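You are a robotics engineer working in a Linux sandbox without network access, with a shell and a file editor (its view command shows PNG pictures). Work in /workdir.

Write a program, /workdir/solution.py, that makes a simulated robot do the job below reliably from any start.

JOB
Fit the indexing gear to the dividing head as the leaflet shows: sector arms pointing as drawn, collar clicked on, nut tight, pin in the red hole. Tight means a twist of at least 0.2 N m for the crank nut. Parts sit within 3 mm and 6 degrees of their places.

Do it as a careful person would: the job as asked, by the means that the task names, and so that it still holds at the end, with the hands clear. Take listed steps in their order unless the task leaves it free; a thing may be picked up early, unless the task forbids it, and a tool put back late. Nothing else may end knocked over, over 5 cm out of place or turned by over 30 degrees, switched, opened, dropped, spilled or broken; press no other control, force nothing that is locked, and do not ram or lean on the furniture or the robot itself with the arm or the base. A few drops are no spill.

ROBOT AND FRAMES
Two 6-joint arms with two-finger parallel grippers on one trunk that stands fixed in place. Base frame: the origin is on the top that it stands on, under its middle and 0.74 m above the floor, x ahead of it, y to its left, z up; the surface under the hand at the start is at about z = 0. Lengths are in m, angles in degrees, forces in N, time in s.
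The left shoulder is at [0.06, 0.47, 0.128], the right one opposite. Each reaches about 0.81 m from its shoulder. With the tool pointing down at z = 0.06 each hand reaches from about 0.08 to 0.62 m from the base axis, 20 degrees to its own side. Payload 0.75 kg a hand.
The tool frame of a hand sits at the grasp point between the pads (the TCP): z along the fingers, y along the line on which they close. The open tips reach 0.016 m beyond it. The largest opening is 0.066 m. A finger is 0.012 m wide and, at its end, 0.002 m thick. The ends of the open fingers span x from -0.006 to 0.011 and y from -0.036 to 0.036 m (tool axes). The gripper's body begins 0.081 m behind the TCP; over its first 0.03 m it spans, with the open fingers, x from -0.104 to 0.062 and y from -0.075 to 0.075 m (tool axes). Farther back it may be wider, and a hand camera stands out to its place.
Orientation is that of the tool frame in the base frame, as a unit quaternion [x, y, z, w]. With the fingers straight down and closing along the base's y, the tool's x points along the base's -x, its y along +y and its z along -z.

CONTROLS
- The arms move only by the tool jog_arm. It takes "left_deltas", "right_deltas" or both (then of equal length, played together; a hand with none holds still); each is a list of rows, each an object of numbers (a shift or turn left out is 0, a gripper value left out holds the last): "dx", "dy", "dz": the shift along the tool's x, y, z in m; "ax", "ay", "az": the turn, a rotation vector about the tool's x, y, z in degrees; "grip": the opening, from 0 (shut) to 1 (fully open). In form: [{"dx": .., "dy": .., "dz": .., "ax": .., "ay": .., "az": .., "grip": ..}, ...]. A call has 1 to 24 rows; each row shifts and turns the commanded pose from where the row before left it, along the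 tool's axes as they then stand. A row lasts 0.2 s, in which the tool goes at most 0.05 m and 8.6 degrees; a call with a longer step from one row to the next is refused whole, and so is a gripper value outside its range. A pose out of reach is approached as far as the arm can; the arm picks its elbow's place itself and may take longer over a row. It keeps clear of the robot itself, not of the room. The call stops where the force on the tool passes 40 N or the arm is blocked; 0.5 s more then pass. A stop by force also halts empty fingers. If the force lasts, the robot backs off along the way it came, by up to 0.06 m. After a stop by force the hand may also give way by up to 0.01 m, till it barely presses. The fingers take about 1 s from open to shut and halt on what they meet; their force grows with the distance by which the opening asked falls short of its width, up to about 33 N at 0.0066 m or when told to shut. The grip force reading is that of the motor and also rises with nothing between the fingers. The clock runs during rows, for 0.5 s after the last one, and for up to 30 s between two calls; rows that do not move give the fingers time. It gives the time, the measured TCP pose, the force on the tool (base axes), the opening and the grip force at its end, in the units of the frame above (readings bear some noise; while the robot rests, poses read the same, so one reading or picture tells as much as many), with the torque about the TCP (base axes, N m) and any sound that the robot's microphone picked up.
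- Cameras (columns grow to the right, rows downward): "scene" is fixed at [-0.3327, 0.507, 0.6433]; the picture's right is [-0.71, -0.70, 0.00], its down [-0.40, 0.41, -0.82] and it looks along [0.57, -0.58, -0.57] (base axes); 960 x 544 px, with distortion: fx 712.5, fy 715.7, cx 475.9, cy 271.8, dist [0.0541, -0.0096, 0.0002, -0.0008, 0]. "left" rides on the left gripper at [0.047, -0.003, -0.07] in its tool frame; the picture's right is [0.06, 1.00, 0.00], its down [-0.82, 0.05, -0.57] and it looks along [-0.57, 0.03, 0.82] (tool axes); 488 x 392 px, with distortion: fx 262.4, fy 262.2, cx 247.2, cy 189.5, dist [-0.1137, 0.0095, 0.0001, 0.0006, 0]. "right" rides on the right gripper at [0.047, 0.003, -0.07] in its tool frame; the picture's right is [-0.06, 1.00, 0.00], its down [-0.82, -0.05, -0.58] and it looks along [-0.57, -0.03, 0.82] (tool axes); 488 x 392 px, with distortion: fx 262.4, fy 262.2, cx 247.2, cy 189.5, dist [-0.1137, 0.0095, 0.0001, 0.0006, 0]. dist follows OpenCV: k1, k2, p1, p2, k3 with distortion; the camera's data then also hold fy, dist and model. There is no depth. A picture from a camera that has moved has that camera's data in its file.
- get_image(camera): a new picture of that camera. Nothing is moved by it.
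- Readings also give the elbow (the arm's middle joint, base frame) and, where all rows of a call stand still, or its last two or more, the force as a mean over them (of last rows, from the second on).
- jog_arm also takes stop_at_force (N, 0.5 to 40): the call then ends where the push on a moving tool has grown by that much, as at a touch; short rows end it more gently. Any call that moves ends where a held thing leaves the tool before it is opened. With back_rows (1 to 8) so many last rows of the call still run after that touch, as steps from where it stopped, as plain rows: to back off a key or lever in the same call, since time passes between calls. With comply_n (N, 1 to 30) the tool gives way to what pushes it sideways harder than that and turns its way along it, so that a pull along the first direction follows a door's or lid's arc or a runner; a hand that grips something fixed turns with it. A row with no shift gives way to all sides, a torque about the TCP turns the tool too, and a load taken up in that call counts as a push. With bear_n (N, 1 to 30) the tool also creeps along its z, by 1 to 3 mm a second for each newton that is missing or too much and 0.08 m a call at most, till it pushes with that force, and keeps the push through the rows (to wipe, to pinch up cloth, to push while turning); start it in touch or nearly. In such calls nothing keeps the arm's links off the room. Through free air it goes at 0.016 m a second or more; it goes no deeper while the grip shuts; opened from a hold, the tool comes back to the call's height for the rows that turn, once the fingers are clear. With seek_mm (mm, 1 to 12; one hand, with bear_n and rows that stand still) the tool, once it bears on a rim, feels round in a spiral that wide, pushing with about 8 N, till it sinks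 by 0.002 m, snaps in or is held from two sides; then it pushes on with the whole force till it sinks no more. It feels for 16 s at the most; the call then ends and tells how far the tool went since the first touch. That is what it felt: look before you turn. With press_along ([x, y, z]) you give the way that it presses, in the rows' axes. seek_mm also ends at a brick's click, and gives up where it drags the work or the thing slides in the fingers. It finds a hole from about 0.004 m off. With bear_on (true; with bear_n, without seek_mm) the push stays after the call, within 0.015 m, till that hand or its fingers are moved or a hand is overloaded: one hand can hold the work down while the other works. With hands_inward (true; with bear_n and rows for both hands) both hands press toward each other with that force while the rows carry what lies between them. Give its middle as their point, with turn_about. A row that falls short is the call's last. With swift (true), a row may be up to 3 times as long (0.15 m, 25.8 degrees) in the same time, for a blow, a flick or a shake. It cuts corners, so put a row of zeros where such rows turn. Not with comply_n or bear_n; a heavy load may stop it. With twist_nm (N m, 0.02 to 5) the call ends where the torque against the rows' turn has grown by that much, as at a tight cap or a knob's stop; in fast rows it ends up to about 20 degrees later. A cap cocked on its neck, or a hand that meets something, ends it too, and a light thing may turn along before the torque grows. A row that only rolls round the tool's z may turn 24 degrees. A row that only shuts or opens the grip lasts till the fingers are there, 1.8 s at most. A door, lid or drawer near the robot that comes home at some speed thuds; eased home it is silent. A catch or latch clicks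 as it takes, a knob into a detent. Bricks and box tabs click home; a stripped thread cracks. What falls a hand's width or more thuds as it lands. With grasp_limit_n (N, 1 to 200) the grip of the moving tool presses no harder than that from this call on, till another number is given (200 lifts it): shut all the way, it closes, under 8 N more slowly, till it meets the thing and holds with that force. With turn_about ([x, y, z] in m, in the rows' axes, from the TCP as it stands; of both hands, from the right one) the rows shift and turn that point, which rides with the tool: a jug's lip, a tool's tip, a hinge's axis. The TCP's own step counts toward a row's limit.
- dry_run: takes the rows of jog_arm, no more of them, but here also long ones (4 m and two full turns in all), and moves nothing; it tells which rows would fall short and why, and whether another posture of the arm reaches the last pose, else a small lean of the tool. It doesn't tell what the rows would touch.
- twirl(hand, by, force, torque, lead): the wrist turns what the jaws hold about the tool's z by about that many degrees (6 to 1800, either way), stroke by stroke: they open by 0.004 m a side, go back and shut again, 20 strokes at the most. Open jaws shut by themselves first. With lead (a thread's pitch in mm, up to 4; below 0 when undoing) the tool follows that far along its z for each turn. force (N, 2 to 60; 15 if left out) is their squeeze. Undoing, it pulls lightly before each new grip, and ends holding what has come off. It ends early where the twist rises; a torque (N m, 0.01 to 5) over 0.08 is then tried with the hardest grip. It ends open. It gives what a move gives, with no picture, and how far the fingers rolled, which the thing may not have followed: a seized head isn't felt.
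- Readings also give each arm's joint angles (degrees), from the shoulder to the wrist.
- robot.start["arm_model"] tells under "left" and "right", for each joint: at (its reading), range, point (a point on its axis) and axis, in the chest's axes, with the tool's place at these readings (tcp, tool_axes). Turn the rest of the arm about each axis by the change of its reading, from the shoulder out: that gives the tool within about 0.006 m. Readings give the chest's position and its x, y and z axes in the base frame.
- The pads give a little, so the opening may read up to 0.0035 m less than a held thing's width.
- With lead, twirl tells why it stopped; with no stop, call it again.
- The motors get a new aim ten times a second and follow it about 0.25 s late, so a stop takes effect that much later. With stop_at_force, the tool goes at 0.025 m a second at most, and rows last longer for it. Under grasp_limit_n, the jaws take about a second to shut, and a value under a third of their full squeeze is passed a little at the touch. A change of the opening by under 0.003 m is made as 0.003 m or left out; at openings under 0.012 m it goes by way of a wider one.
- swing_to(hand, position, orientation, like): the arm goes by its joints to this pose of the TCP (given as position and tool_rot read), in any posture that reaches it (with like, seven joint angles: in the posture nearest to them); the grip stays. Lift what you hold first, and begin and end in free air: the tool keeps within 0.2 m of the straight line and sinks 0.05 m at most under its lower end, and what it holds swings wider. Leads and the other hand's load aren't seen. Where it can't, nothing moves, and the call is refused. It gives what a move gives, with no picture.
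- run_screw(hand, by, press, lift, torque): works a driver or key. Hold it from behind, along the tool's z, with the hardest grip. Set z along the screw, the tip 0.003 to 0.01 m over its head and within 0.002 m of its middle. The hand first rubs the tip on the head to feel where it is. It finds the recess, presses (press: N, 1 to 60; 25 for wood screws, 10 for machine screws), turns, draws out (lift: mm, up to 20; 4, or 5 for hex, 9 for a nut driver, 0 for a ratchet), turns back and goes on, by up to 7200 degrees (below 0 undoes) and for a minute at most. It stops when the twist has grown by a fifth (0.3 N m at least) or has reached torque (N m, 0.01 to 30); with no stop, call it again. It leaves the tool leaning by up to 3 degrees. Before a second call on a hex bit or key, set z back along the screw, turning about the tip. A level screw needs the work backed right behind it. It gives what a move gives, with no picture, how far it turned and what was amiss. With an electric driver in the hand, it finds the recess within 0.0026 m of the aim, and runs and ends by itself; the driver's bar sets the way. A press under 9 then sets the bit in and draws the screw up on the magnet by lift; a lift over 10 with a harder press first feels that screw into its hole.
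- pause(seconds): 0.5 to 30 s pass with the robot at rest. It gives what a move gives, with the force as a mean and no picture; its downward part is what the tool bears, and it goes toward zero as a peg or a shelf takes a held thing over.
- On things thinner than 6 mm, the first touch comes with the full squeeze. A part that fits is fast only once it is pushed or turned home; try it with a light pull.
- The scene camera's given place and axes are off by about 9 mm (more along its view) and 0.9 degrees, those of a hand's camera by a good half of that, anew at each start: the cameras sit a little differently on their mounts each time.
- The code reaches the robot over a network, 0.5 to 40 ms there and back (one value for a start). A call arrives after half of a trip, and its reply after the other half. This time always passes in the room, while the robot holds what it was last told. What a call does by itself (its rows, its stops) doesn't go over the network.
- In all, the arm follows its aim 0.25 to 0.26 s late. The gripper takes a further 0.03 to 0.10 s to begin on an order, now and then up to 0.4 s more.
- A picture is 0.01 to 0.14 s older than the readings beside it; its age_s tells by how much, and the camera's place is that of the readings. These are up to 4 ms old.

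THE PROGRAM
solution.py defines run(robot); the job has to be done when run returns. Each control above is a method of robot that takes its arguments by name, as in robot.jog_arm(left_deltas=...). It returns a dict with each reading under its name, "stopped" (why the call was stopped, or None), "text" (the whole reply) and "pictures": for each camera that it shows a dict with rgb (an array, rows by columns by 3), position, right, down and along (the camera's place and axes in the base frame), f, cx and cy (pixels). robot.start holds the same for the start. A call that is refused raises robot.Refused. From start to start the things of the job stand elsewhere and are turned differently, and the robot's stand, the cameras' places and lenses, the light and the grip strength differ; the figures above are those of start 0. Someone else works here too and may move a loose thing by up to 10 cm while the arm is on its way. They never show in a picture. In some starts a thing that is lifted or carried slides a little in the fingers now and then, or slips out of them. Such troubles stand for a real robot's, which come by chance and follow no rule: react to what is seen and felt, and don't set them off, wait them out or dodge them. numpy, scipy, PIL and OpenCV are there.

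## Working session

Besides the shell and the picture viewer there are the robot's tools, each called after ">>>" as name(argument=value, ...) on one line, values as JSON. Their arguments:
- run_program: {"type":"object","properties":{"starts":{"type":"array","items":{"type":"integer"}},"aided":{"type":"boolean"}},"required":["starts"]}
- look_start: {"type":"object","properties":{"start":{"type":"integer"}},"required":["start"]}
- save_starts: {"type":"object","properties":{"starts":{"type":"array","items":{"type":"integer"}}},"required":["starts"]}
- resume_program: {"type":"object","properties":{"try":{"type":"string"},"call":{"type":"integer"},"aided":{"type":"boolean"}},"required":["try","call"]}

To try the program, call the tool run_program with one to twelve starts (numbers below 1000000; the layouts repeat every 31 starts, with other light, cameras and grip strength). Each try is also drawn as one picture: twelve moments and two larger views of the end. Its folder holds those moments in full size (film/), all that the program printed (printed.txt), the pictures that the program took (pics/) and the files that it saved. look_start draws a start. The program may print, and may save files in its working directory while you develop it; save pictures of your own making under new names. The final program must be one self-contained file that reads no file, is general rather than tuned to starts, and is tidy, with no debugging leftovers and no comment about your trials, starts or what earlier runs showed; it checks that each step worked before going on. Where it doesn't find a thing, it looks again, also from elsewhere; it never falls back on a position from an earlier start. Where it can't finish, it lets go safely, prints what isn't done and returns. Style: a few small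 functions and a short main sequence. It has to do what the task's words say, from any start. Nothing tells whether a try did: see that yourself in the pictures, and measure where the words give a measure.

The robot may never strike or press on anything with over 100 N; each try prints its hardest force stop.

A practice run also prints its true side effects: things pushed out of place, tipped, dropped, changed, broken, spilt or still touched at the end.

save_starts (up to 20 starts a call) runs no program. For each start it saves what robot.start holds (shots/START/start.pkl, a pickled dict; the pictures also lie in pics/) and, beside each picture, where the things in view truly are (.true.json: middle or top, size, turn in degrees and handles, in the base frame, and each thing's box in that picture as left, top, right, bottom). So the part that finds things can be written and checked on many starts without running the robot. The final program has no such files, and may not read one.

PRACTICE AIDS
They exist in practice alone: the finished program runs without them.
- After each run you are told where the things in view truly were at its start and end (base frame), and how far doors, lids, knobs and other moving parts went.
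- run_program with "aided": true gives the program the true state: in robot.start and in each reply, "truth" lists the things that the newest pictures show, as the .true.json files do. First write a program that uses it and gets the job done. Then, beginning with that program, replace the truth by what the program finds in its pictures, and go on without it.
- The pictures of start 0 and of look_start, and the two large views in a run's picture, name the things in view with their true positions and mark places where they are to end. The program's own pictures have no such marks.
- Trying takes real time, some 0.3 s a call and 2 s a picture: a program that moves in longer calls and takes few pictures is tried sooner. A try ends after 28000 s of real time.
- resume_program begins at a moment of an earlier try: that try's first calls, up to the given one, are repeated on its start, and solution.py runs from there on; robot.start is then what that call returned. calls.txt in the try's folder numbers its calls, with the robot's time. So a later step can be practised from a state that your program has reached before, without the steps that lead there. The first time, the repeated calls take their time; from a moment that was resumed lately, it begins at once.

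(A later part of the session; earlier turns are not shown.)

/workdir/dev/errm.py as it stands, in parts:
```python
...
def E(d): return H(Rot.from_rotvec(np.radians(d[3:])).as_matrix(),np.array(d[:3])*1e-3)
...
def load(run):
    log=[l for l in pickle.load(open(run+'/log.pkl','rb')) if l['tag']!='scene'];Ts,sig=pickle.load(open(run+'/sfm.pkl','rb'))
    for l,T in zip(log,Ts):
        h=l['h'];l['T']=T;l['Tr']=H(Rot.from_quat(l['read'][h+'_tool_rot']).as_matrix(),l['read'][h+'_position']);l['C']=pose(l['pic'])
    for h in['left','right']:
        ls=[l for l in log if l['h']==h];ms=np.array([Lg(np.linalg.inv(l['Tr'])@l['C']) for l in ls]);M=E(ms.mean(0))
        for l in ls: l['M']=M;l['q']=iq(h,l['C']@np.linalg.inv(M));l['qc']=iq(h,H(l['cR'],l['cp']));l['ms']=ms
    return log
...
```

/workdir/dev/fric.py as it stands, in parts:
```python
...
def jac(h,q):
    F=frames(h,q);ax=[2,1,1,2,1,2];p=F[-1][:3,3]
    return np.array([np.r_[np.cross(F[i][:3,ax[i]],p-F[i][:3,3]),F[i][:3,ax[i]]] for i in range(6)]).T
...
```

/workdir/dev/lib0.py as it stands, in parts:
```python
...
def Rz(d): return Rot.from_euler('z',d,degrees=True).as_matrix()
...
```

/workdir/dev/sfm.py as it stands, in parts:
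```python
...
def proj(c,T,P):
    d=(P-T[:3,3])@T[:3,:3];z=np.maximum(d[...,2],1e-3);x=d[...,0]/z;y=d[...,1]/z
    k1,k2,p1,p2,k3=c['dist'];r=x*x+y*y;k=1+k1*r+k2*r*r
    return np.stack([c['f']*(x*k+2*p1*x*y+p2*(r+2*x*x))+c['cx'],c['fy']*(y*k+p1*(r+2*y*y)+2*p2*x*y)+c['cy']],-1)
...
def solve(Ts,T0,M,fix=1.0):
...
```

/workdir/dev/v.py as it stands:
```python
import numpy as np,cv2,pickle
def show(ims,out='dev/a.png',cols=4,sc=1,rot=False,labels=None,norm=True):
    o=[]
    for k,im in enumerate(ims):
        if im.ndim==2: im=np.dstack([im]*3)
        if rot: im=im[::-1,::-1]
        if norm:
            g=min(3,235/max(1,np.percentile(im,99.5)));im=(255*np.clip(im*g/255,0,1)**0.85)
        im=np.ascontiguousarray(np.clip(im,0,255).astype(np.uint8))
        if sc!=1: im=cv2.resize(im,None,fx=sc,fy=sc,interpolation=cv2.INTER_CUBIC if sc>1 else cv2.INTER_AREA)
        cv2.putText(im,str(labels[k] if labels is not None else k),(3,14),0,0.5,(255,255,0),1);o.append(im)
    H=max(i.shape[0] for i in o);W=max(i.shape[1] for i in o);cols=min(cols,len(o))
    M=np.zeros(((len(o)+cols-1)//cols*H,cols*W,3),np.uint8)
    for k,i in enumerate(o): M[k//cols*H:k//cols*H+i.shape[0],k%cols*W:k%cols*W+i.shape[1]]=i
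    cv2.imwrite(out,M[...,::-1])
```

View /workdir/dev/a.png

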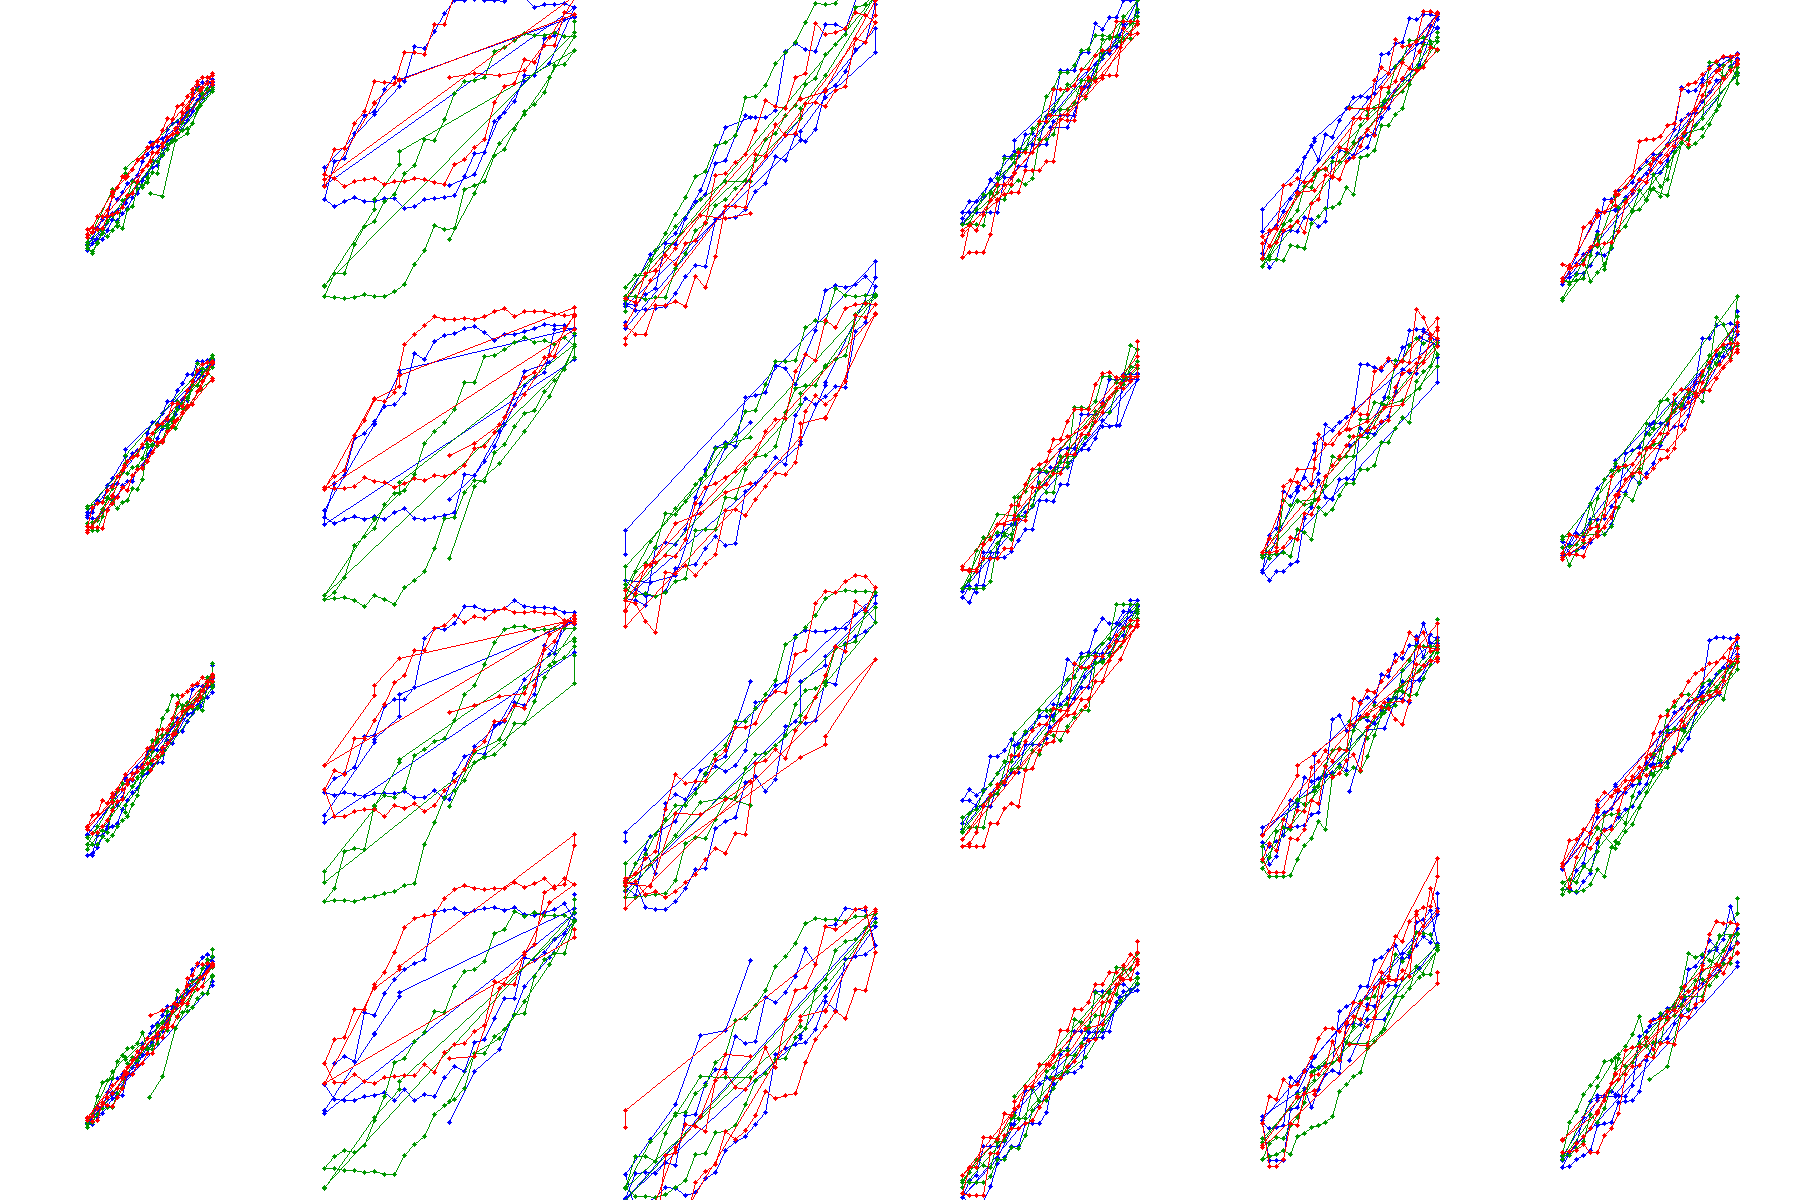

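```bash
cd /workdir && cat > dev/t.py <<'E'
from errm import *
log=pickle.load(open('runs/007_start0/log.pkl','rb'))
ls=[l for l in log if l['h']=='left' and l['k']==0]
for l in ls[14:30]+ls[52:]:
    r=l['read'];qj=np.array(r['left_joint angles'])[[0,1,3,4,5,6]]*[-1,1,1,-1,1,-1]
    print('%5.1f'%l['s'],l['q']-l['q0'],qj-l['q0'],(np.array(r['left_position'])-[0.185,0,0.17])*1e3,r['left_wrist_force'])
d=np.array([np.array(l['read']['left_joint angles'])[[0,1,3,4,5,6]]*[-1,1,1,-1,1,-1]-l['q'] for l in log if l['h']=='left']);print(d.mean(0),d.std(0))
E
./py dev/t.py
```

```text
  0.7 [ 0.3   2.13 -1.    1.14  0.8   0.29] [ 0.31  2.19 -1.05  1.1   0.86  0.31] [  6.8  -0.3 -12.9] [6.4, -19.8, 4.4]
  0.5 [ 0.09  2.17 -0.98  1.13  0.76  0.08] [ 0.11  2.19 -0.95  1.1   0.86  0.11] [  5.1  -0.9 -13.3] [5.0, -16.3, 1.8]
  0.3 [ 0.04  2.15 -0.96  1.13  0.76 -0.06] [ 0.01  2.19 -0.95  1.1   0.86  0.01] [  4.7  -0.9 -13.2] [5.1, -16.1, 0.6]
  0.1 [ 0.04  2.14 -0.86  0.56  0.75 -0.06] [ 0.01  2.09 -0.85  0.6   0.76  0.01] [  2.7  -1.1 -13.7] [5.9, -23.9, 3.5]
 -0.1 [-0.06  1.94 -0.59  0.48  0.6  -0.17] [-0.09  1.89 -0.45  0.6   0.56 -0.09] [  1.4  -0.9 -13.4] [4.0, -13.3, -0.6]
 -0.3 [-0.16  1.69 -0.49  0.15  0.42 -0.26] [-0.19  1.59 -0.45  0.2   0.36 -0.19] [ -0.5  -1.5 -11.8] [6.9, -22.7, 4.6]
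 -0.5 [-0.37  1.46 -0.09  0.23  0.18 -0.47] [-0.39  1.49 -0.15  0.2   0.26 -0.39] [ -2.1  -1.2 -11.9] [6.1, -21.7, 3.8]
 -0.7 [-0.43  1.47 -0.15  0.23  0.22 -0.53] [-0.49  1.49 -0.15  0.2   0.26 -0.49] [ -2.6  -1.4 -11.7] [2.7, -11.2, -2.2]
 -0.9 [-0.49  0.99  0.22 -0.09 -0.15 -0.58] [-0.49  1.09  0.05 -0.1   0.06 -0.49] [-4.2 -1.5 -9.5] [5.9, -23.1, 4.3]
 -1.1 [-0.61  1.03  0.13 -0.1   0.06 -0.7 ] [-0.59  0.99  0.15 -0.1   0.06 -0.59] [-5.3 -1.4 -9.4] [5.7, -22.9, 4.3]
 -1.3 [-0.71  0.87  0.3  -0.1  -0.11 -0.71] [-0.69  0.89  0.15 -0.1   0.06 -0.69] [-6.2 -1.5 -8.9] [5.5, -20.3, 3.1]
 -1.5 [-0.67  0.55  0.84 -0.5  -0.6  -1.17] [-0.69  0.59  0.85 -0.4  -0.54 -1.09] [-7.3 -1.3 -9.1] [7.8, -22.7, 4.1]
 -1.7 [-0.93  0.49  0.92 -0.42 -0.69 -1.43] [-0.89  0.49  0.85 -0.4  -0.54 -1.39] [-9.2 -1.8 -9. ] [5.5, -16.9, 1.5]
 -1.9 [-1.    0.23  1.12 -0.66 -0.88 -1.49] [-0.99  0.19  1.15 -0.7  -0.94 -1.49] [-10.6  -1.9  -7.8] [6.4, -22.2, 4.1]
 -2.1 [-1.13 -0.13  1.43 -0.74 -1.08 -1.62] [-1.19 -0.11  1.35 -0.7  -0.94 -1.59] [-12.1  -1.6  -6.4] [6.1, -22.0, 4.3]
 -2.3 [-1.27 -0.17  1.54 -0.74 -1.15 -1.76] [-1.29 -0.11  1.35 -0.7  -0.94 -1.69] [-13.3  -1.7  -6.6] [3.9, -15.0, -0.5]
  1.9 [ 0.71  1.59 -1.98  1.47  1.51  0.99] [ 0.71  1.59 -1.95  1.4   1.56  1.01] [11.5  0.3 -3.1] [-6.3, 19.0, -6.6]
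  2.1 [ 0.74  1.63 -2.06  1.8   1.54  1.02] [ 0.81  1.59 -2.05  1.7   1.56  1.11] [12.9  0.5 -3. ] [-2.4, 5.7, 1.3]
  2.3 [ 0.85  1.87 -2.22  1.81  1.78  1.2 ] [ 0.91  1.89 -2.25  1.8   1.86  1.21] [13.8  0.9 -4.2] [-6.6, 19.3, -7.7]
  2.5 [ 0.97  1.89 -2.2   1.81  1.73  1.31] [ 1.01  1.99 -2.35  1.8   1.86  1.31] [14.8  1.1 -4.5] [-5.5, 16.7, -4.3]
  2.5 [ 1.    1.91 -2.23  1.81  1.75  1.29] [ 1.01  1.99 -2.35  1.8   1.86  1.31] [15.1  1.1 -4.5] [-4.8, 14.5, -4.5]
  2.5 [ 1.    1.91 -2.23  1.81  1.75  1.29] [ 1.01  1.99 -2.35  1.8   1.86  1.31] [15.1  1.1 -4.5] [-5.1, 15.9, -4.2]
  2.5 [ 1.    1.91 -2.23  1.81  1.75  1.29] [ 1.01  1.99 -2.35  1.8   1.86  1.31] [15.1  1.1 -4.5] [-5.0, 15.5, -4.0]
 -1.0 [-0.75  1.    0.14  0.14  0.16 -0.85] [-0.69  0.99  0.05  0.1   0.26 -0.79] [-5.8 -1.1 -9.2] [5.6, -22.2, 4.5]
 -1.0 [-0.77  0.91  0.27 -0.02  0.12 -0.87] [-0.79  0.99  0.15 -0.    0.26 -0.79] [-6.6 -0.9 -9.1] [5.6, -23.0, 4.3]
 -1.0 [-0.77  0.91  0.27 -0.02  0.12 -0.87] [-0.79  0.99  0.15 -0.    0.26 -0.79] [-6.6 -0.9 -9.1] [6.1, -22.4, 5.7]
 -1.5 [-0.9   0.5   0.76 -0.34 -0.29 -0.9 ] [-0.89  0.49  0.65 -0.3  -0.14 -0.89] [-8.9 -0.9 -8.2] [5.5, -22.9, 4.2]
 -1.5 [-0.9   0.5   0.76 -0.34 -0.29 -0.9 ] [-0.89  0.49  0.65 -0.3  -0.14 -0.89] [-8.9 -0.9 -8.2] [6.6, -22.8, 3.5]
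 -2.5 [-1.43 -0.24  1.39 -0.98 -0.86 -1.92] [-1.39 -0.11  1.25 -1.   -0.74 -1.79] [-15.6  -1.7  -5.2] [5.9, -23.1, 4.7]
 -2.5 [-1.44 -0.51  1.73 -1.06 -1.17 -1.93] [-1.39 -0.41  1.65 -1.1  -1.04 -1.79] [-16.   -1.5  -4.7] [6.0, -22.8, 3.6]
  2.5 [ 0.9   2.04 -2.55  1.97  1.94  1.09] [ 0.91  1.99 -2.45  2.    1.86  1.21] [14.9  0.5 -3.9] [-5.6, 19.3, -5.8]
  2.5 [ 0.92  2.03 -2.46  2.13  1.86  1.11] [ 0.91  2.09 -2.55  2.1   1.96  1.21] [15.6  0.7 -4.3] [-5.9, 20.7, -6.6]
[-0.    0.02 -0.03 -0.    0.06  0.05] [0.04 0.06 0.09 0.05 0.08 0.07]
```

```bash
cd /workdir && cat > dev/t.py <<'E'
from errm import *
from fric import jac
for run in ['runs/006_start6','runs/006_start0']:
  log=load(run)
  for l in log[0:42:4]: print(l['q'],l['qc']-l['q'],l['read']['left_wrist_force'],l['read']['left_ft_torque'])
log=pickle.load(open('runs/007_start0/log.pkl','rb'))
for h in ['left','right']:
  for k in range(3):
    ls=[l for l in log if l['h']==h and l['k']==k]
    e=np.array([l['qc']-l['q'] for l in ls])
    for use in (0,1):
        tau=np.array([jac(h,l['q']).T@np.r_[l['read'][h+'_wrist_force'],use*np.array(l['read'][h+'_ft_torque'])] for l in ls])
        pf=np.array([np.polyfit(e[:,j],tau[:,j],1) for j in range(6)]);print(h,k,use,pf[:,0],[round(np.corrcoef(e[:,j],tau[:,j])[0,1],2).item() for j in range(6)],np.percentile(tau,5,0),np.percentile(tau,95,0))
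E
./py dev/t.py | tail -34
```

```text
[-50.94  -0.75  97.09  -0.18  84.67 -50.97] [ 0.12 -1.11  0.52  0.18 -0.42  0.15] [8.3, -13.5, 5.3] [0.26, 0.3, 0.04]
[-50.78  -0.89  97.32  -0.08  84.48 -50.82] [-0.05 -0.96  0.29  0.08 -0.23 -0.01] [9.3, -10.7, 3.4] [0.26, 0.34, -0.05]
[ -87.77  -16.74  122.42    2.46   72.82 -115.12] [ 0.25  0.24  0.45 -0.51 -0.44  0.33] [0.9, -5.8, 6.4] [0.36, 0.01, -0.05]
[-95.59 -10.7  126.47   6.7   73.42 -75.43] [ 0.42  0.78  0.3  -0.6  -0.27  0.4 ] [-1.2, -2.4, 7.1] [0.31, 0.06, 0.05]
[-66.3   17.22  77.53   6.73  83.46 -16.93] [-0.14  1.35 -1.73  0.03  1.02  0.28] [-6.6, 16.5, -6.1] [-0.32, -0.03, 0.02]
[-40.34   1.4  107.39  -1.16  70.47  34.5 ] [-0.29  0.96  0.22  0.4  -0.23 -0.15] [0.8, -1.4, 6.6] [0.25, 0.22, -0.02]
[-49.17   2.12 106.5   -7.32  72.98  52.84] [-0.02  1.15  0.23 -0.05 -0.23  0.09] [0.8, -1.7, 6.6] [0.29, 0.12, -0.01]
[-57.72  27.15  68.43   0.1   87.69  55.91] [ 0.04  0.29  1.16 -0.08 -0.8   0.22] [2.5, -4.1, 7.2] [0.3, 0.1, 0.02]
[-68.73  18.5   86.24  -7.95  70.75  54.24] [ 0.08 -1.47  0.38 -0.33 -0.49 -0.5 ] [6.2, -19.1, 0.0] [0.34, 0.05, -0.12]
[-81.4   10.36  99.73  12.71  54.96 -37.46] [-0.19 -1.67  0.63  0.02 -0.55 -0.06] [3.1, -17.7, 1.4] [0.22, 0.1, 0.03]
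[ -78.19   28.61   66.69   -0.01   84.69 -118.21] [-0.2   0.38 -0.5   0.01  0.13 -0.18] [-3.1, 21.3, -4.7] [-0.34, 0.0, -0.04]
[-50.84  -0.28  96.75   0.02  84.85 -50.74] [ 0.01 -1.58  0.85 -0.02 -0.6  -0.09] [10.4, -12.1, 3.8] [0.25, 0.35, 0.0]
[-50.87  -0.48  96.91  -0.03  84.54 -50.77] [ 0.04 -1.37  0.69  0.03 -0.29 -0.06] [8.9, -9.7, 3.0] [0.11, 0.26, -0.06]
[ -88.23  -16.99  122.82    2.74   72.67 -115.65] [ 0.72  0.49  0.04 -0.79 -0.29  0.86] [-0.2, -4.6, 4.0] [0.41, -0.01, -0.01]
[-95.24 -10.67 126.42   6.55  73.7  -75.22] [ 0.07  0.76  0.35 -0.45 -0.54  0.19] [-1.7, -0.4, 6.1] [0.35, 0.07, 0.02]
[-66.23  18.21  75.94   6.91  84.5  -16.52] [-0.22  0.36 -0.14 -0.14 -0.01 -0.12] [-5.4, 14.3, -5.7] [-0.34, -0.05, -0.02]
[-40.78   1.   107.69  -0.88  70.71  34.05] [ 0.15  1.36 -0.08  0.11 -0.47  0.3 ] [0.1, -1.7, 5.6] [0.33, 0.2, -0.02]
[-49.47   1.98 106.63  -7.18  73.24  52.3 ] [ 0.28  1.3   0.09 -0.19 -0.49  0.63] [-0.5, -1.3, 5.5] [0.32, 0.16, -0.06]
[-57.85  26.8   69.13   0.24  87.6   55.85] [ 0.17  0.64  0.47 -0.23 -0.71  0.29] [0.3, -2.6, 6.0] [0.34, 0.07, 0.01]
[-68.99  18.62  86.17  -7.86  70.69  53.77] [ 0.34 -1.6   0.45 -0.42 -0.43 -0.03] [5.9, -16.8, 0.8] [0.37, -0.02, -0.11]
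[-81.51  10.44  99.63  12.89  55.35 -37.48] [-0.09 -1.75  0.73 -0.16 -0.94 -0.04] [3.1, -14.9, -1.3] [0.34, 0.13, 0.09]
[ -78.15   28.71   66.69   -0.01   84.88 -118.25] [-0.24  0.28 -0.5   0.01 -0.06 -0.14] [-2.4, 14.9, -3.9] [-0.07, 0.12, -0.03]
left 0 0 [-1.55  0.98 -8.17 -0.34  7.3   0.  ] [-0.54, 0.68, -0.86, -0.58, 0.75, nan] [-0.46 -1.81 -6.2  -0.24 -4.74  0.  ] [0.57 2.75 5.89 0.21 4.01 0.  ]
left 0 1 [-1.37  0.76 -7.7  -0.72  6.67 -0.11] [-0.5, 0.65, -0.86, -0.77, 0.75, -0.64] [-0.43 -1.36 -5.78 -0.35 -4.31 -0.06] [0.56 2.46 5.48 0.36 3.64 0.05]
left 1 0 [-0.47  0.94 -8.84 -0.73  5.31  0.  ] [-0.3, 0.78, -0.92, -0.74, 0.77, nan] [-0.48 -0.84 -4.5  -0.37 -2.53  0.  ] [0.43 1.33 4.53 0.31 2.15 0.  ]
left 1 1 [-0.3   0.5  -8.   -1.1   4.22 -0.13] [-0.22, 0.7, -0.91, -0.83, 0.74, -0.44] [-0.44 -0.41 -4.08 -0.47 -2.23 -0.11] [0.37 0.95 4.12 0.46 1.84 0.1 ]
left 2 0 [-1.81  1.   -7.75 -0.37  7.96  0.  ] [-0.62, 0.58, -0.64, -0.62, 0.58, nan] [-0.52 -2.02 -6.63 -0.24 -5.39  0.  ] [0.71 3.03 6.47 0.24 4.71 0.  ]
left 2 1 [-1.56  0.84 -7.43 -0.74  7.54 -0.12] [-0.57, 0.58, -0.65, -0.78, 0.59, -0.66] [-0.51 -1.6  -6.26 -0.36 -4.98 -0.07] [0.66 2.63 6.06 0.32 4.31 0.06]
right 0 0 [-2.29  0.96 -6.44 -0.47  5.47  0.  ] [-0.77, 0.73, -0.76, -0.61, 0.63, nan] [-0.61 -1.53 -6.13 -0.27 -4.67  0.  ] [0.73 2.5  5.89 0.24 3.96 0.  ]
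right 0 1 [-2.1   0.74 -6.06 -0.85  4.98 -0.09] [-0.75, 0.71, -0.76, -0.74, 0.62, -0.59] [-0.6  -1.11 -5.72 -0.38 -4.25 -0.05] [0.68 2.08 5.47 0.36 3.53 0.06]
right 1 0 [-0.81  0.93 -8.64 -0.82  5.    0.  ] [-0.38, 0.75, -0.94, -0.72, 0.82, nan] [-0.41 -0.83 -4.38 -0.34 -2.48  0.  ] [0.54 1.38 4.48 0.35 2.06 0.  ]
right 1 1 [-0.61  0.5  -7.86 -1.09  4.06 -0.08] [-0.33, 0.69, -0.94, -0.78, 0.8, -0.36] [-0.39 -0.42 -3.93 -0.39 -2.26 -0.08] [0.45 0.96 4.05 0.45 1.67 0.09]
right 2 0 [-2.19  1.2  -9.07 -0.42  9.28  0.  ] [-0.74, 0.68, -0.78, -0.61, 0.7, nan] [-0.64 -2.13 -6.75 -0.25 -5.43  0.  ] [0.72 3.46 6.57 0.26 4.73 0.  ]
right 2 1 [-1.96  1.   -8.64 -0.77  8.73 -0.11] [-0.72, 0.67, -0.79, -0.75, 0.71, -0.61] [-0.59 -1.74 -6.36 -0.35 -5.08 -0.07] [0.69 3.01 6.2  0.34 4.31 0.06]
numpy/lib/_function_base_impl.py:3065: RuntimeWarning: invalid value encountered in divide
  c /= stddev[:, None]
numpy/lib/_function_base_impl.py:3066: RuntimeWarning: invalid value encountered in divide
  c /= stddev[None, :]
```

```bash
cd /workdir
cat > dev/geo.py <<'E'
from errm import *
from sfm import proj,rays,ground
from v import show
import cv2,os
GA={'runs/006_start6':[-0.82,2.82,-0.86,0.72],'runs/006_start0':[-4.55,-4.16,1.65,2.1],'runs/006_start4':[-4.41,-5.25,1.59,1.42]}
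def views(run):
    log=load(run);x=GA[run]
    for l in log:
        T=l['T'].copy();T[:3,3]*=1+x[3]/100;l['T']=E([x[0],x[1],0,0,0,x[2]])@T
    return log
def orth(l,c,half,res,yaw=0):
    a=np.arange(-half,half,res)+res/2;U,V=np.meshgrid(a,-a)
    P=np.array(c)+np.stack([U,V,0*U],-1)@Rz(yaw).T;uv=proj(l['pic'],l['T'],P).astype(np.float32)
    return cv2.remap(l['pic']['rgb'],uv[...,0],uv[...,1],cv2.INTER_CUBIC)
def best(log,c,n,r=0.03):
    s=[]
    for i,l in enumerate(log):
        P=np.array(c)+r*np.array([[1,0,0],[-1,0,0],[0,1,0],[0,-1,0]]);uv=proj(l['pic'],l['T'],P);d=l['T'][:3,3]-c
        free=(uv[:,1]>0)&(uv[:,1]<390)&(((uv[:,1]<140)&(uv[:,0]>0)&(uv[:,0]<487))|(np.abs(uv[:,0]-243)<80+(uv[:,1]-160)*0.3))
        if free.all() and (d@l['T'][:3,2])<-0.6*np.linalg.norm(d): s.append((np.linalg.norm(d)**2/d[2],i))
    return [i for _,i in sorted(s)[:n]]
if __name__=='__main__':
    import json
    ims=[];lab=[]
    for name in['index plate','gold sector arm','index crank','index pin']:
        for run in GA:
            log=views(run);t=[t for t in json.load(open(f'shots/{run[-1]}/pics/000_scene.true.json'))['things'] if t['name']==name]
            t=t[0];c=t['centre'][:2]+[{'index plate':0.029,'gold sector arm':0.019,'index crank':0.008,'index pin':0.0075}[name]]
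            b=best(log,c,1,0.03)
            half=0.05 if 'plate' in name else 0.04
            if b: ims.append(orth(log[b[0]],c,half,half/200,t['yaw']));lab.append(f'{run[-1]} {b[0]}')
    show(ims,cols=3,labels=lab)
E
./py dev/geo.py
```

```text
(no output)
```

View /workdir/dev/a.png

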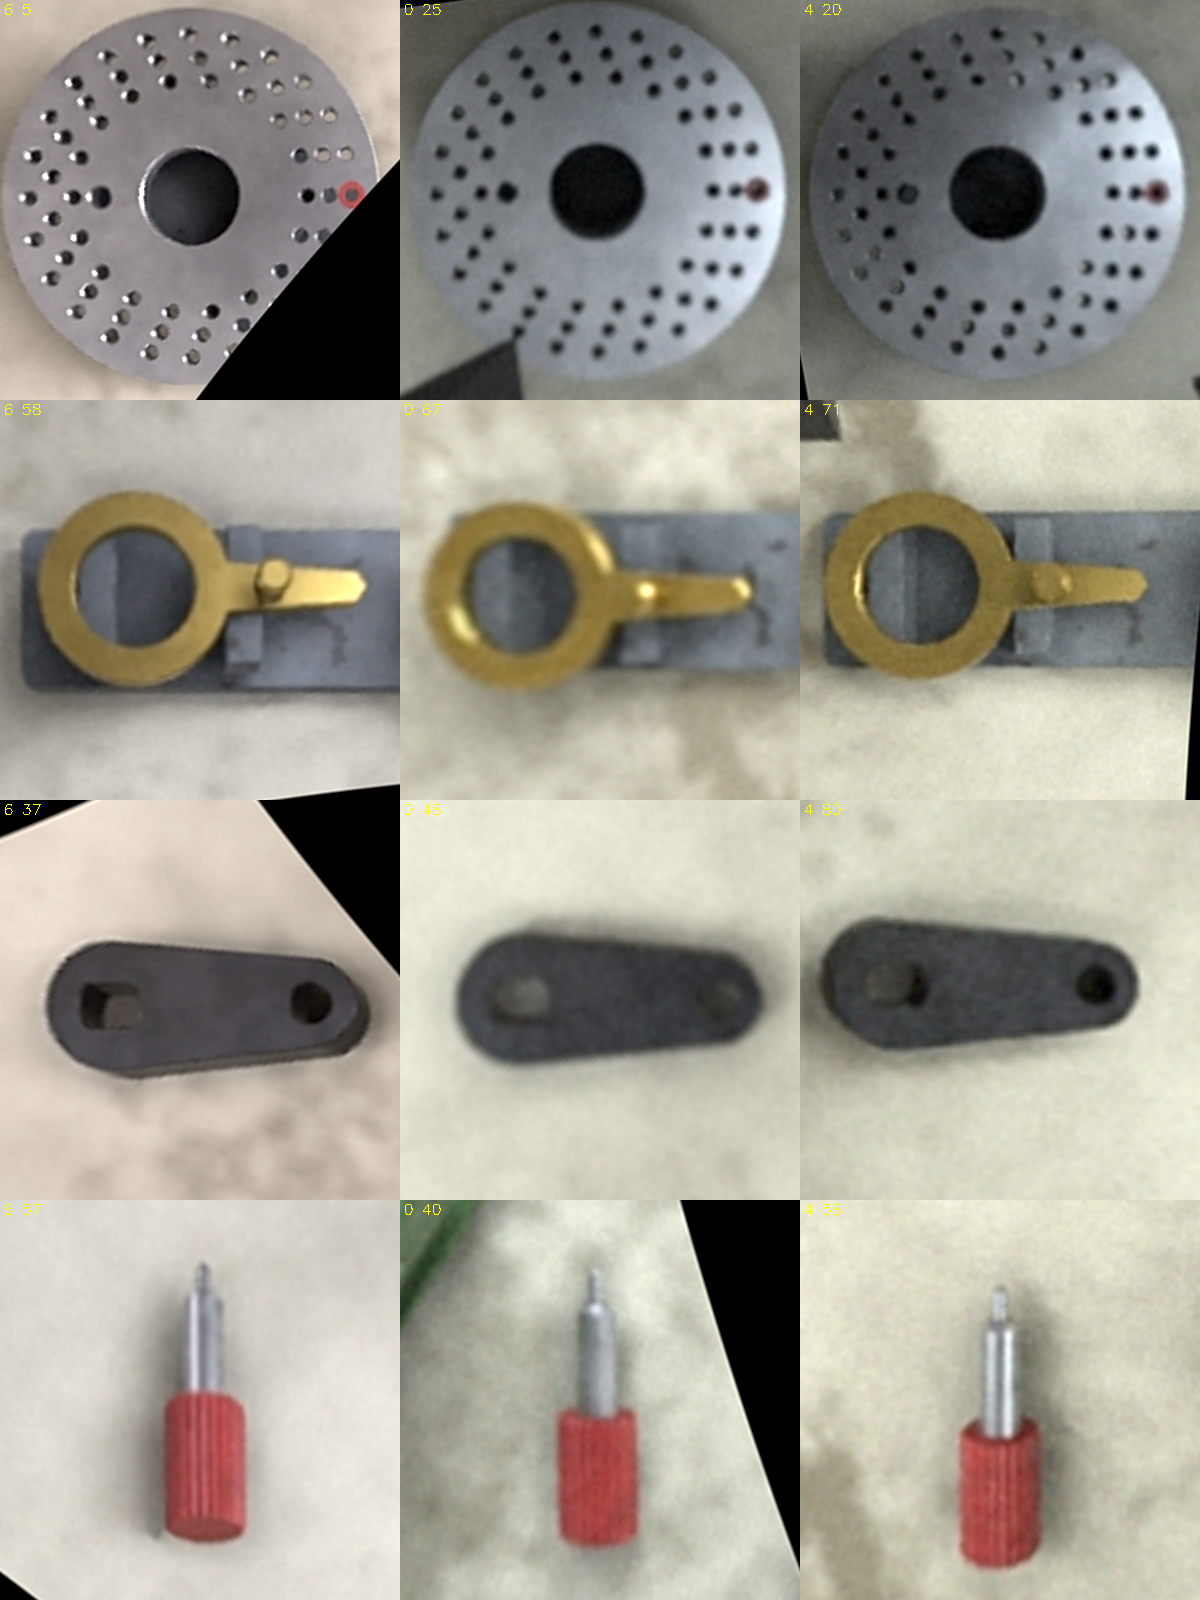

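```bash
cd /workdir && mkdir -p src && cat > src/10_base.py <<'E'
"""Fits the indexing gear to the dividing head.

The arms first calibrate themselves on the bench's texture. Each part is then found by its outline, taken,
measured in the fingers and threaded onto the spindle, and its seat is checked in a picture.
Lengths are in mm and angles in degrees; poses are 4 x 4 matrices.
"""
import cv2
import numpy as np
from scipy.spatial.transform import Rotation


class Trouble(Exception):
    """A step did not work."""


# ---------------------------------------------------------------- poses

def pose(x=0.0, y=0.0, z=0.0, rx=0.0, ry=0.0, rz=0.0):
    """The pose with this shift and rotation vector."""
    T = np.eye(4)
    T[:3, :3] = cv2.Rodrigues(np.radians([rx, ry, rz]))[0]
    T[:3, 3] = x, y, z
    return T


def inverse(T):
    return np.linalg.inv(T)


def carry(T, points):
    return np.asarray(points) @ T[:3, :3].T + T[:3, 3]


def nudged(T, x=0.0, y=0.0, z=0.0, rx=0.0, ry=0.0, rz=0.0):
    """T shifted, and turned about its own origin, along the outer frame's axes."""
    N = pose(0, 0, 0, rx, ry, rz) @ T
    N[:3, 3] = T[:3, 3] + (x, y, z)
    return N


def gap(A, B):
    """The nudge that takes A to B."""
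    return np.r_[B[:3, 3] - A[:3, 3], Rotation.from_matrix(B[:3, :3] @ A[:3, :3].T).as_rotvec(degrees=True)]


def heading(T):
    return np.degrees(np.arctan2(T[1, 0], T[0, 0]))


def lean(T):
    return np.degrees(np.arccos(np.clip(T[2, 2], -1, 1)))


def wrap(angle):
    return (angle + 180) % 360 - 180


def length(v):
    return np.linalg.norm(v, axis=-1)


E
cat > src/20_shape.py <<'E'
# ---------------------------------------------------------------- shapes

class Prism:
    """An upright solid, or a hole, whose outline is the hull of some circles (x, y, radius)."""

    def __init__(self, circles, foot, top, hole=False, rim_only=False):
        self.foot, self.top, self.hole, self.rim_only = foot, top, hole, rim_only
        circles = np.array([(0, 0, circles)] if np.isscalar(circles) else circles, float)
        turn = np.radians(np.arange(0.5, 361))
        out = np.c_[np.cos(turn), np.sin(turn)]
        support = out @ circles[:, :2].T + circles[:, 2]
        outermost = circles[support.argmax(1)]
        hull = outermost[:, :2] + outermost[:, 2:] * out
        along = np.r_[0, np.cumsum(length(np.diff(hull, axis=0)))]
        stops = np.linspace(0, along[-1], int(np.clip(along[-1] / 1.5, 8, 150)), endpoint=False)
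        self.points = np.c_[np.interp(stops, along, hull[:, 0]), np.interp(stops, along, hull[:, 1])]
        self.normals = out[np.searchsorted(along, stops)] * (-1 if hole else 1)
        self.faces, self.support = out[:-1:15], support.max(1)[:-1:15]

    def outside(self, points):
        """Roughly how far points lie outside; below zero inside."""
        sideways = (points[..., :2] @ self.faces.T - self.support).max(-1)
        return np.maximum(sideways, np.maximum(self.foot - points[..., 2], points[..., 2] - self.top))

    def edges(self, eye):
        """Points on the contour as seen from eye, and the contour's direction at each."""
        facing = (((eye[:2] - self.points) * self.normals).sum(1) > 0) & (not self.rim_only)
        ways = np.c_[-self.normals[:, 1], self.normals[:, 0], np.zeros(len(facing))]
        rows = []
        for z, shown in ((self.top, facing != (eye[2] > self.top)), (self.foot, facing != (eye[2] < self.foot))):
            rows.append(np.c_[self.points, np.full(len(facing), z), ways][shown])
        for x, y in self.points[(facing != np.roll(facing, 1)) & (not self.hole)]:
            rows += [[(x, y, z, 0, 0, 1)] for z in np.arange(self.foot + 1.5, self.top - 1.4, 1.2)]
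        return np.vstack(rows)


def hidden(shape, points, eye, margin=-0.3):
    """Which points, given in the shape's frame, the shape hides from eye."""
    way = (eye - points) / length(eye - points)[:, None]
    steps = points[:, None] + way[:, None] * np.r_[1:12, 12:90:2.5][:, None]
    blocked = np.zeros(steps.shape[:2], bool)
    for prism in shape:
        if not prism.hole:
            blocked |= prism.outside(steps) < margin
        elif not prism.rim_only:
            blocked &= prism.outside(steps) > -margin
    return blocked.any(1)


def contour(shape, eye):
    rows = np.vstack([prism.edges(eye) for prism in shape])
    return rows[~hidden(shape, rows[:, :3], eye)]


def box(x0, x1, y0, y1, r):
    return [(x, y, r) for x in (x0 + r, x1 - r) for y in (y0 + r, y1 - r)]


E
cat > src/30_view.py <<'E'
# ---------------------------------------------------------------- pictures

class View:
    """A picture with its camera's pose; clear marks the pixels that no finger covers."""

    def __init__(self, picture, T):
        self.rgb, self.T = picture["rgb"], T
        self.K = np.array([[picture["f"], 0, picture["cx"]], [0, picture["fy"], picture["cy"]], [0, 0, 1]])
        self.dist = np.array(picture["dist"], float)
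        self.clear = np.ones(self.rgb.shape[:2], np.uint8)
        mix = np.float32([[0.33, 0.34, 0.33], [1.5, -1.5, 0], [0.6, 0.6, -1.2]])
        self.tones = cv2.GaussianBlur(np.sqrt(np.float32(self.rgb) + 8) @ mix.T, (0, 0), 0.7)

    def pixels(self, points):
        p = carry(inverse(self.T), points)
        x, y = np.moveaxis(np.clip(p[..., :2] / np.maximum(p[..., 2:], 1e-3), -1.4, 1.4), -1, 0)
        k1, k2, p1, p2, _ = self.dist
        r = x * x + y * y
        k = 1 + k1 * r + k2 * r * r + 2 * p1 * y + 2 * p2 * x
        return np.stack([x * k + p2 * r, y * k + p1 * r], -1) * self.K.diagonal()[:2] + self.K[:2, 2]

    def shows(self, points):
        return sample(self.clear, self.pixels(points)[None])[0] > 0


def sample(image, pixels):
    return cv2.remap(image, np.float32(pixels), None, cv2.INTER_LINEAR)


def nearest_edges(view, T, rows, reach):
    """Across each contour point, the likeliest edge: its pixel, its normal, how far off and how strong it is."""
    at = view.pixels(carry(T, rows[:, :3]))
    way = view.pixels(carry(T, rows[:, :3] + 0.1 * rows[:, 3:])) - at
    way /= length(way)[:, None] + 1e-9
    normal = way[:, ::-1] * (1, -1)
    offsets = np.arange(-reach - 1, reach + 1.1, 0.5)
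    line = at[:, None] + normal[:, None] * offsets[:, None]
    tones = sum(sample(view.tones, line + k * way[:, None]) for k in (-1, 0, 1)) / 3
    slope = length(tones[:, 2:] - tones[:, :-2])
    before, here, after = slope[:, :-2], slope[:, 1:-1], slope[:, 2:]
    peaks = here * (here >= before) * (here > after)
    best = np.arange(len(at)), (np.sqrt(peaks) * np.exp(-0.7 * (offsets[2:-2] / reach) ** 2)).argmax(1)
    bend = np.maximum(2 * here - before - after, 1e-6)
    off = offsets[2:-2][best[1]] + np.clip(0.25 * (after - before) / bend, -0.25, 0.25)[best]
    return at + normal * off[:, None], normal, off, peaks[best]


def visible_contour(view, shape, T, screens):
    rows = contour(shape, carry(inverse(T), view.T[:3, 3]))
    shown = view.shows(carry(T, rows[:, :3]))
    for screen, S in screens:
        shown &= ~hidden(screen, carry(inverse(S) @ T, rows[:, :3]), carry(inverse(S), view.T[:3, 3]), 0.7)
    return rows[shown]


def fit(views, shape, guess, spread, reaches=(6, 4, 3, 2, 2), screens=()):
    """Lays a shape's contour on the edges in the views; gives its pose and the share of contour that matches.

    spread is how far each of the six nudges may be expected to go; screens are (shape, pose) in front of it.
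    """
    nudge, share = np.zeros(6), 0.0
    seen = [(view, rows) for view in views if len(rows := visible_contour(view, shape, guess, screens)) > 15]
    for reach in reaches if seen else ():
        T = nudged(guess, *nudge)
        slopes, offs, strengths = [], [], []
        for view, rows in seen:
            edge, normal, off, strength = nearest_edges(view, T, rows, reach)
            moved = [view.pixels(carry(nudged(guess, *(nudge + step)), rows[:, :3])) for step in np.eye(6) * 0.01]
            slopes.append((((moved - edge) * normal).sum(-1) + off).T / 0.01)
            offs.append(off)
            strengths.append(strength)
        J, off, strength = np.vstack(slopes), np.concatenate(offs), np.concatenate(strengths)
        prior, step = 1 / np.square(spread), np.zeros(6)
        for scale in (reach, reach / 2, reach / 4, reach / 4):
            weight = np.minimum(strength / 0.5, 1) ** 2 / (1 + ((off - J @ step) / scale) ** 2)
            step = np.linalg.solve(J.T * weight @ J + np.diag(prior), J.T * weight @ off - prior * nudge)
        nudge += step
        share = np.mean((np.abs(off - J @ step) < 1) & (strength > 0.22))
    return nudged(guess, *nudge), share


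E
cat > dev/build.sh <<'E'
cd /workdir; cat src/[0-8]*.py > dev/core.py; cat dev/core.py ${1:-src/90_main.py} > solution.py
E
cat src/[0-8]*.py > dev/core.py
cat > dev/dims.py <<'E'
import geo,json,sys,pickle,os
from core import *
from v import show
from scipy.optimize import least_squares
np.set_printoptions(linewidth=200,suppress=True,precision=2)
def getviews(run):
    log=geo.views(run);V=[]
    for h in['left','right']:
        ls=[l for l in log if l['h']==h and l['tag']!='grip'];med=np.percentile([l['pic']['rgb'][...,1] for l in ls],75,axis=0)
        clear=cv2.erode((med>0.55*np.median(med[:100])).astype(np.uint8),np.ones((11,11)),borderValue=0)
        for l in log:
            if l['h']==h:
                T=l['T'].copy();T[:3,3]*=1e3;l['v']=View(l['pic'],T);l['v'].clear=clear
    return [l for l in log if l['tag']!='grip']
def overlay(v,items,c,half=60,sc=4):
    u=v.pixels(np.array(c,float));x0,y0=int(u[0]-half),int(u[1]-half)
    im=cv2.warpAffine(v.rgb,np.array([[sc,0,-x0*sc],[0,sc,-y0*sc]],float),(int(2*half*sc),)*2,flags=cv2.INTER_CUBIC)
    im=(255*np.clip(im/np.percentile(im,99.7),0,1)**0.8).astype(np.uint8)
    for shape,T in items:
        for p in v.pixels(carry(T,visible_contour(v,shape,T,())[:,:3])): cv2.circle(im,tuple(np.int32(np.round((p-(x0,y0))*sc)).tolist()),1,(0,255,255),-1)
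    return im
def dims(f,p0,sets,free=(0,1,5)):
    p=np.array(p0,float);Ts=[T for _,T in sets];nf=len(free)
    def nd(T,d):
        x=np.zeros(6);x[list(free)]=d;return nudged(T,*x)
    for reach in(5,4,3,2,2,2):
        A=[];b=[];W=[]
        for k,(vs,_) in enumerate(sets):
            T=Ts[k];sh=f(*p);shs=[f(*(p+e)) for e in np.eye(len(p))*1e-4]
            for v in vs:
                eye=carry(inverse(T),v.T[:3,3]);al=lambda s:np.vstack([q.edges(eye) for q in s]);rows=al(sh);m=~hidden(sh,rows[:,:3],eye)&v.shows(carry(T,rows[:,:3]))
                R=[al(s) for s in shs]
                if m.sum()<5 or any(len(r)!=len(rows) for r in R): continue
                e,n,off,st=nearest_edges(v,T,rows[m],reach)
                g=lambda T,r:(((v.pixels(carry(T,r[m,:3]))-e)*n).sum(1)+off)/1e-4
                J=np.zeros((m.sum(),len(p)+nf*len(sets)))
                for i,r in enumerate(R): J[:,i]=g(T,r)
                for i in range(nf): J[:,len(p)+nf*k+i]=g(nd(T,np.eye(nf)[i]*1e-4),rows)
                A.append(np.clip(J,-10,10));b.append(off);W.append(np.minimum(st/0.5,1)**2)
        A=np.vstack(A);b=np.concatenate(b);W=np.concatenate(W);d=np.zeros(A.shape[1])
        for sc in(reach,reach/2,reach/4,reach/4):
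            w=W/(1+((b-A@d)/sc)**2);d=np.linalg.solve(A.T*w@A+np.eye(len(d))*1,A.T*w@b)
        p+=d[:len(p)];Ts=[nd(T,d[len(p)+nf*k:][:nf]) for k,T in enumerate(Ts)]
    print(dict(zip(f.__code__.co_varnames,np.round(p,2).tolist())),'inl',np.mean(np.abs(b)<1).round(2),[np.round([*T[:3,3],heading(T)],1).tolist() for T in Ts])
    return f(*p),Ts
def holes(n,R,r,z): return [Prism([(R*np.cos(a),R*np.sin(a),r)],0,z,True,True) for a in np.arange(n)*2*np.pi/n]
if __name__=='__main__':
    logs=[getviews(r) for r in geo.GA];TR=[{t['name']:t for t in json.load(open(f'shots/{r[-1]}/pics/000_scene.true.json'))['things']} for r in geo.GA]
    ims=[]
    for name,off,f,p0 in[
     ('index plate',pose(),lambda R,h,r,R1,R2,R3,rh,Rd,rd:[Prism(R,0,h),Prism(r,0,h,True,True)]+holes(24,R1,rh,h)+holes(20,R2,rh,h)+holes(17,R3,rh,h)+holes(1,-Rd,rd,h),[46.5,5,11.5,40,34.5,29,1.7,22.5,2.5]),
     ('gold sector arm',pose(-13.5),lambda R,h,r,w0,w1,x1,xk,rk,hk:[Prism(R,0,h),Prism([(18,0,w0),(x1,0,w1)],0,h),Prism([(xk,0,rk)],h,hk,False,True),Prism(r,0,h,True)],[19,3,11.3,5,3,42.5,27,3.3,11]),
     ('index crank',pose(-18),lambda R,r,L,h,a,b,rp:[Prism([(0,0,R),(L,0,r)],0,h),Prism(box(-a,a,-b,b,2),0,h,True,True),Prism([(L,0,rp)],0,h,True,True)],[13,9,40,8,6.2,4.6,4]),
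     ('spring collar',pose(),lambda R,h,r:[Prism(R,0,h),Prism(r,0,h,True)],[17,8,10]),
     ('crank nut',pose(),lambda R,h,r:[Prism(R,0,h),Prism(r,0,h,True,True)],[13,14,4.3]),
     ('index pin',pose(z=7.5,rx=90)@pose(z=-26.5),lambda R,a,r,b,rt,c:[Prism(R,a,53),Prism(r,b,a),Prism(rt,c,b)],[7.5,29,3.5,7.5,1.5,0])]:
        sets=[]
        for log,tr in zip(logs,TR):
            t=tr[name];T=pose(t['centre'][0]*1e3,t['centre'][1]*1e3,t['foot_top_z'][0]*1e3,rz=t['yaw'])@off
            vs=[log[i]['v'] for i in geo.best(log,t['centre'],8,0.02)]
            T,sh=fit(vs,f(*p0)[:4],T,[5,5,.1,.1,.1,2]);sets.append((vs,T))
        print(name,end=' ');sh,Ts=dims(f,p0,sets)
    f=lambda x0,x1,y,rc,zt,Rf,zf,R1,z1,R2,z2,a,b,z3,rs,z4,xd,rd,zd:[Prism(box(-y,y,x0,x1,rc),10,zt,False,True),Prism(Rf,zt,zf),Prism(R1,zf,z1),Prism(R2,z1,z2),Prism(box(-a,a,-b,b,2.5),z2,z3),Prism(rs,z3,z4),Prism([(-xd,0,rd)],zf,zd)]
    p0=[-40,35,46,14,55,30,59,11,72,10,80,6,4.5,89,4,101,22.5,2,63]
    sets=[]
    for log in logs:
        vs=[l['v'] for l in log if l['tag']=='head'];T,sh=fit(vs,f(*p0)[1:2],pose(190,0,0,rz=-90),[10,10,10,.1,.1,.1],(20,15,10,6,4,3));print(T[:3,3],sh)
        T,sh=fit(vs,f(*p0)[:2],T,[1,1,1,.1,.1,3],(10,6,4,3));sets.append((vs,T))
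    dz=sets[0][1][2,3]
    for _,T in sets:T[2,3]=0
    for i,n in enumerate(f.__code__.co_varnames):
        if n[0]=='z':p0[i]+=dz
    sh,Ts=dims(f,p0,sets)
    pickle.dump(Ts,open('dev/headT.pkl','wb'))
    show([overlay(sets[0][0][i],[(sh,Ts[0])],carry(Ts[0],[0,0,80]),hf,sc) for i,hf,sc in[(2,64,5),(5,64,5),(4,80,4)]],cols=3,rot=True,norm=False)
E
./py dev/dims.py
```

```text
index plate {'R': 46.88, 'h': 4.57, 'r': 11.72, 'R1': 40.14, 'R2': 34.65, 'R3': 29.06, 'rh': 1.45, 'Rd': 22.61, 'rd': 2.22} inl 0.79 [[275.3, 135.2, 24.5, -75.5], [275.0, 203.0, 24.3, -16.5], [315.6, 237.5, 23.9, -78.7]]
gold sector arm {'R': 18.76, 'h': 3.57, 'r': 12.1, 'w0': 4.95, 'w1': 2.77, 'x1': 42.51, 'xk': 27.76, 'rk': 3.12, 'hk': 9.59} inl 0.9 [[197.4, -189.8, 16.2, -80.7], [328.4, -121.7, 16.1, -105.5], [288.2, -216.0, 16.1, -69.6]]
index crank {'R': 12.62, 'r': 8.66, 'L': 39.81, 'h': 7.78, 'a': 5.51, 'b': 4.29, 'rp': 3.7} inl 0.97 [[96.5, -98.2, -0.2, 106.1], [344.7, -11.3, -0.1, 87.2], [83.6, -88.3, -0.2, -98.7]]
spring collar {'R': 16.71, 'h': 7.89, 'r': 10.3} inl 0.97 [[164.0, 216.8, -0.0, -91.3], [174.2, 250.9, -0.1, 18.0], [360.0, 81.4, -0.0, 13.3]]
crank nut {'R': 12.38, 'h': 13.83, 'r': 3.82} inl 0.77 [[130.6, 274.2, -0.2, 65.8], [79.8, 124.2, -0.2, -113.4], [51.1, 165.9, -0.2, -55.1]]
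index pin {'R': 7.85, 'a': 30.09, 'r': 2.56, 'b': 9.17, 'rt': 1.1, 'c': 1.39} inl 0.83 [[78.0, -145.4, 7.5, -36.8], [121.0, -28.0, 7.5, -148.9], [199.2, -185.6, 7.5, 141.3]]
[190.73  10.81  -1.47] 0.7181988742964353
[190.47  11.1   -1.96] 0.7532808398950132
[192.23  11.96  -2.52] 0.8147731533558306
{'x0': -38.01, 'x1': 37.73, 'y': 45.97, 'rc': 14.54, 'zt': 49.64, 'Rf': 30.12, 'zf': 56.73, 'R1': 11.99, 'z1': 68.81, 'R2': 10.02, 'z2': 77.56, 'a': 5.72, 'b': 3.88, 'z3': 85.41, 'rs': 4.01, 'z4': 93.18, 'xd': 22.49, 'rd': 2.36, 'zd': 59.38} inl 0.8 [[191.8, 10.8, 0.0, -89.6], [191.3, 11.1, 0.0, -89.7], [192.9, 11.6, 0.0, -89.9]]
```

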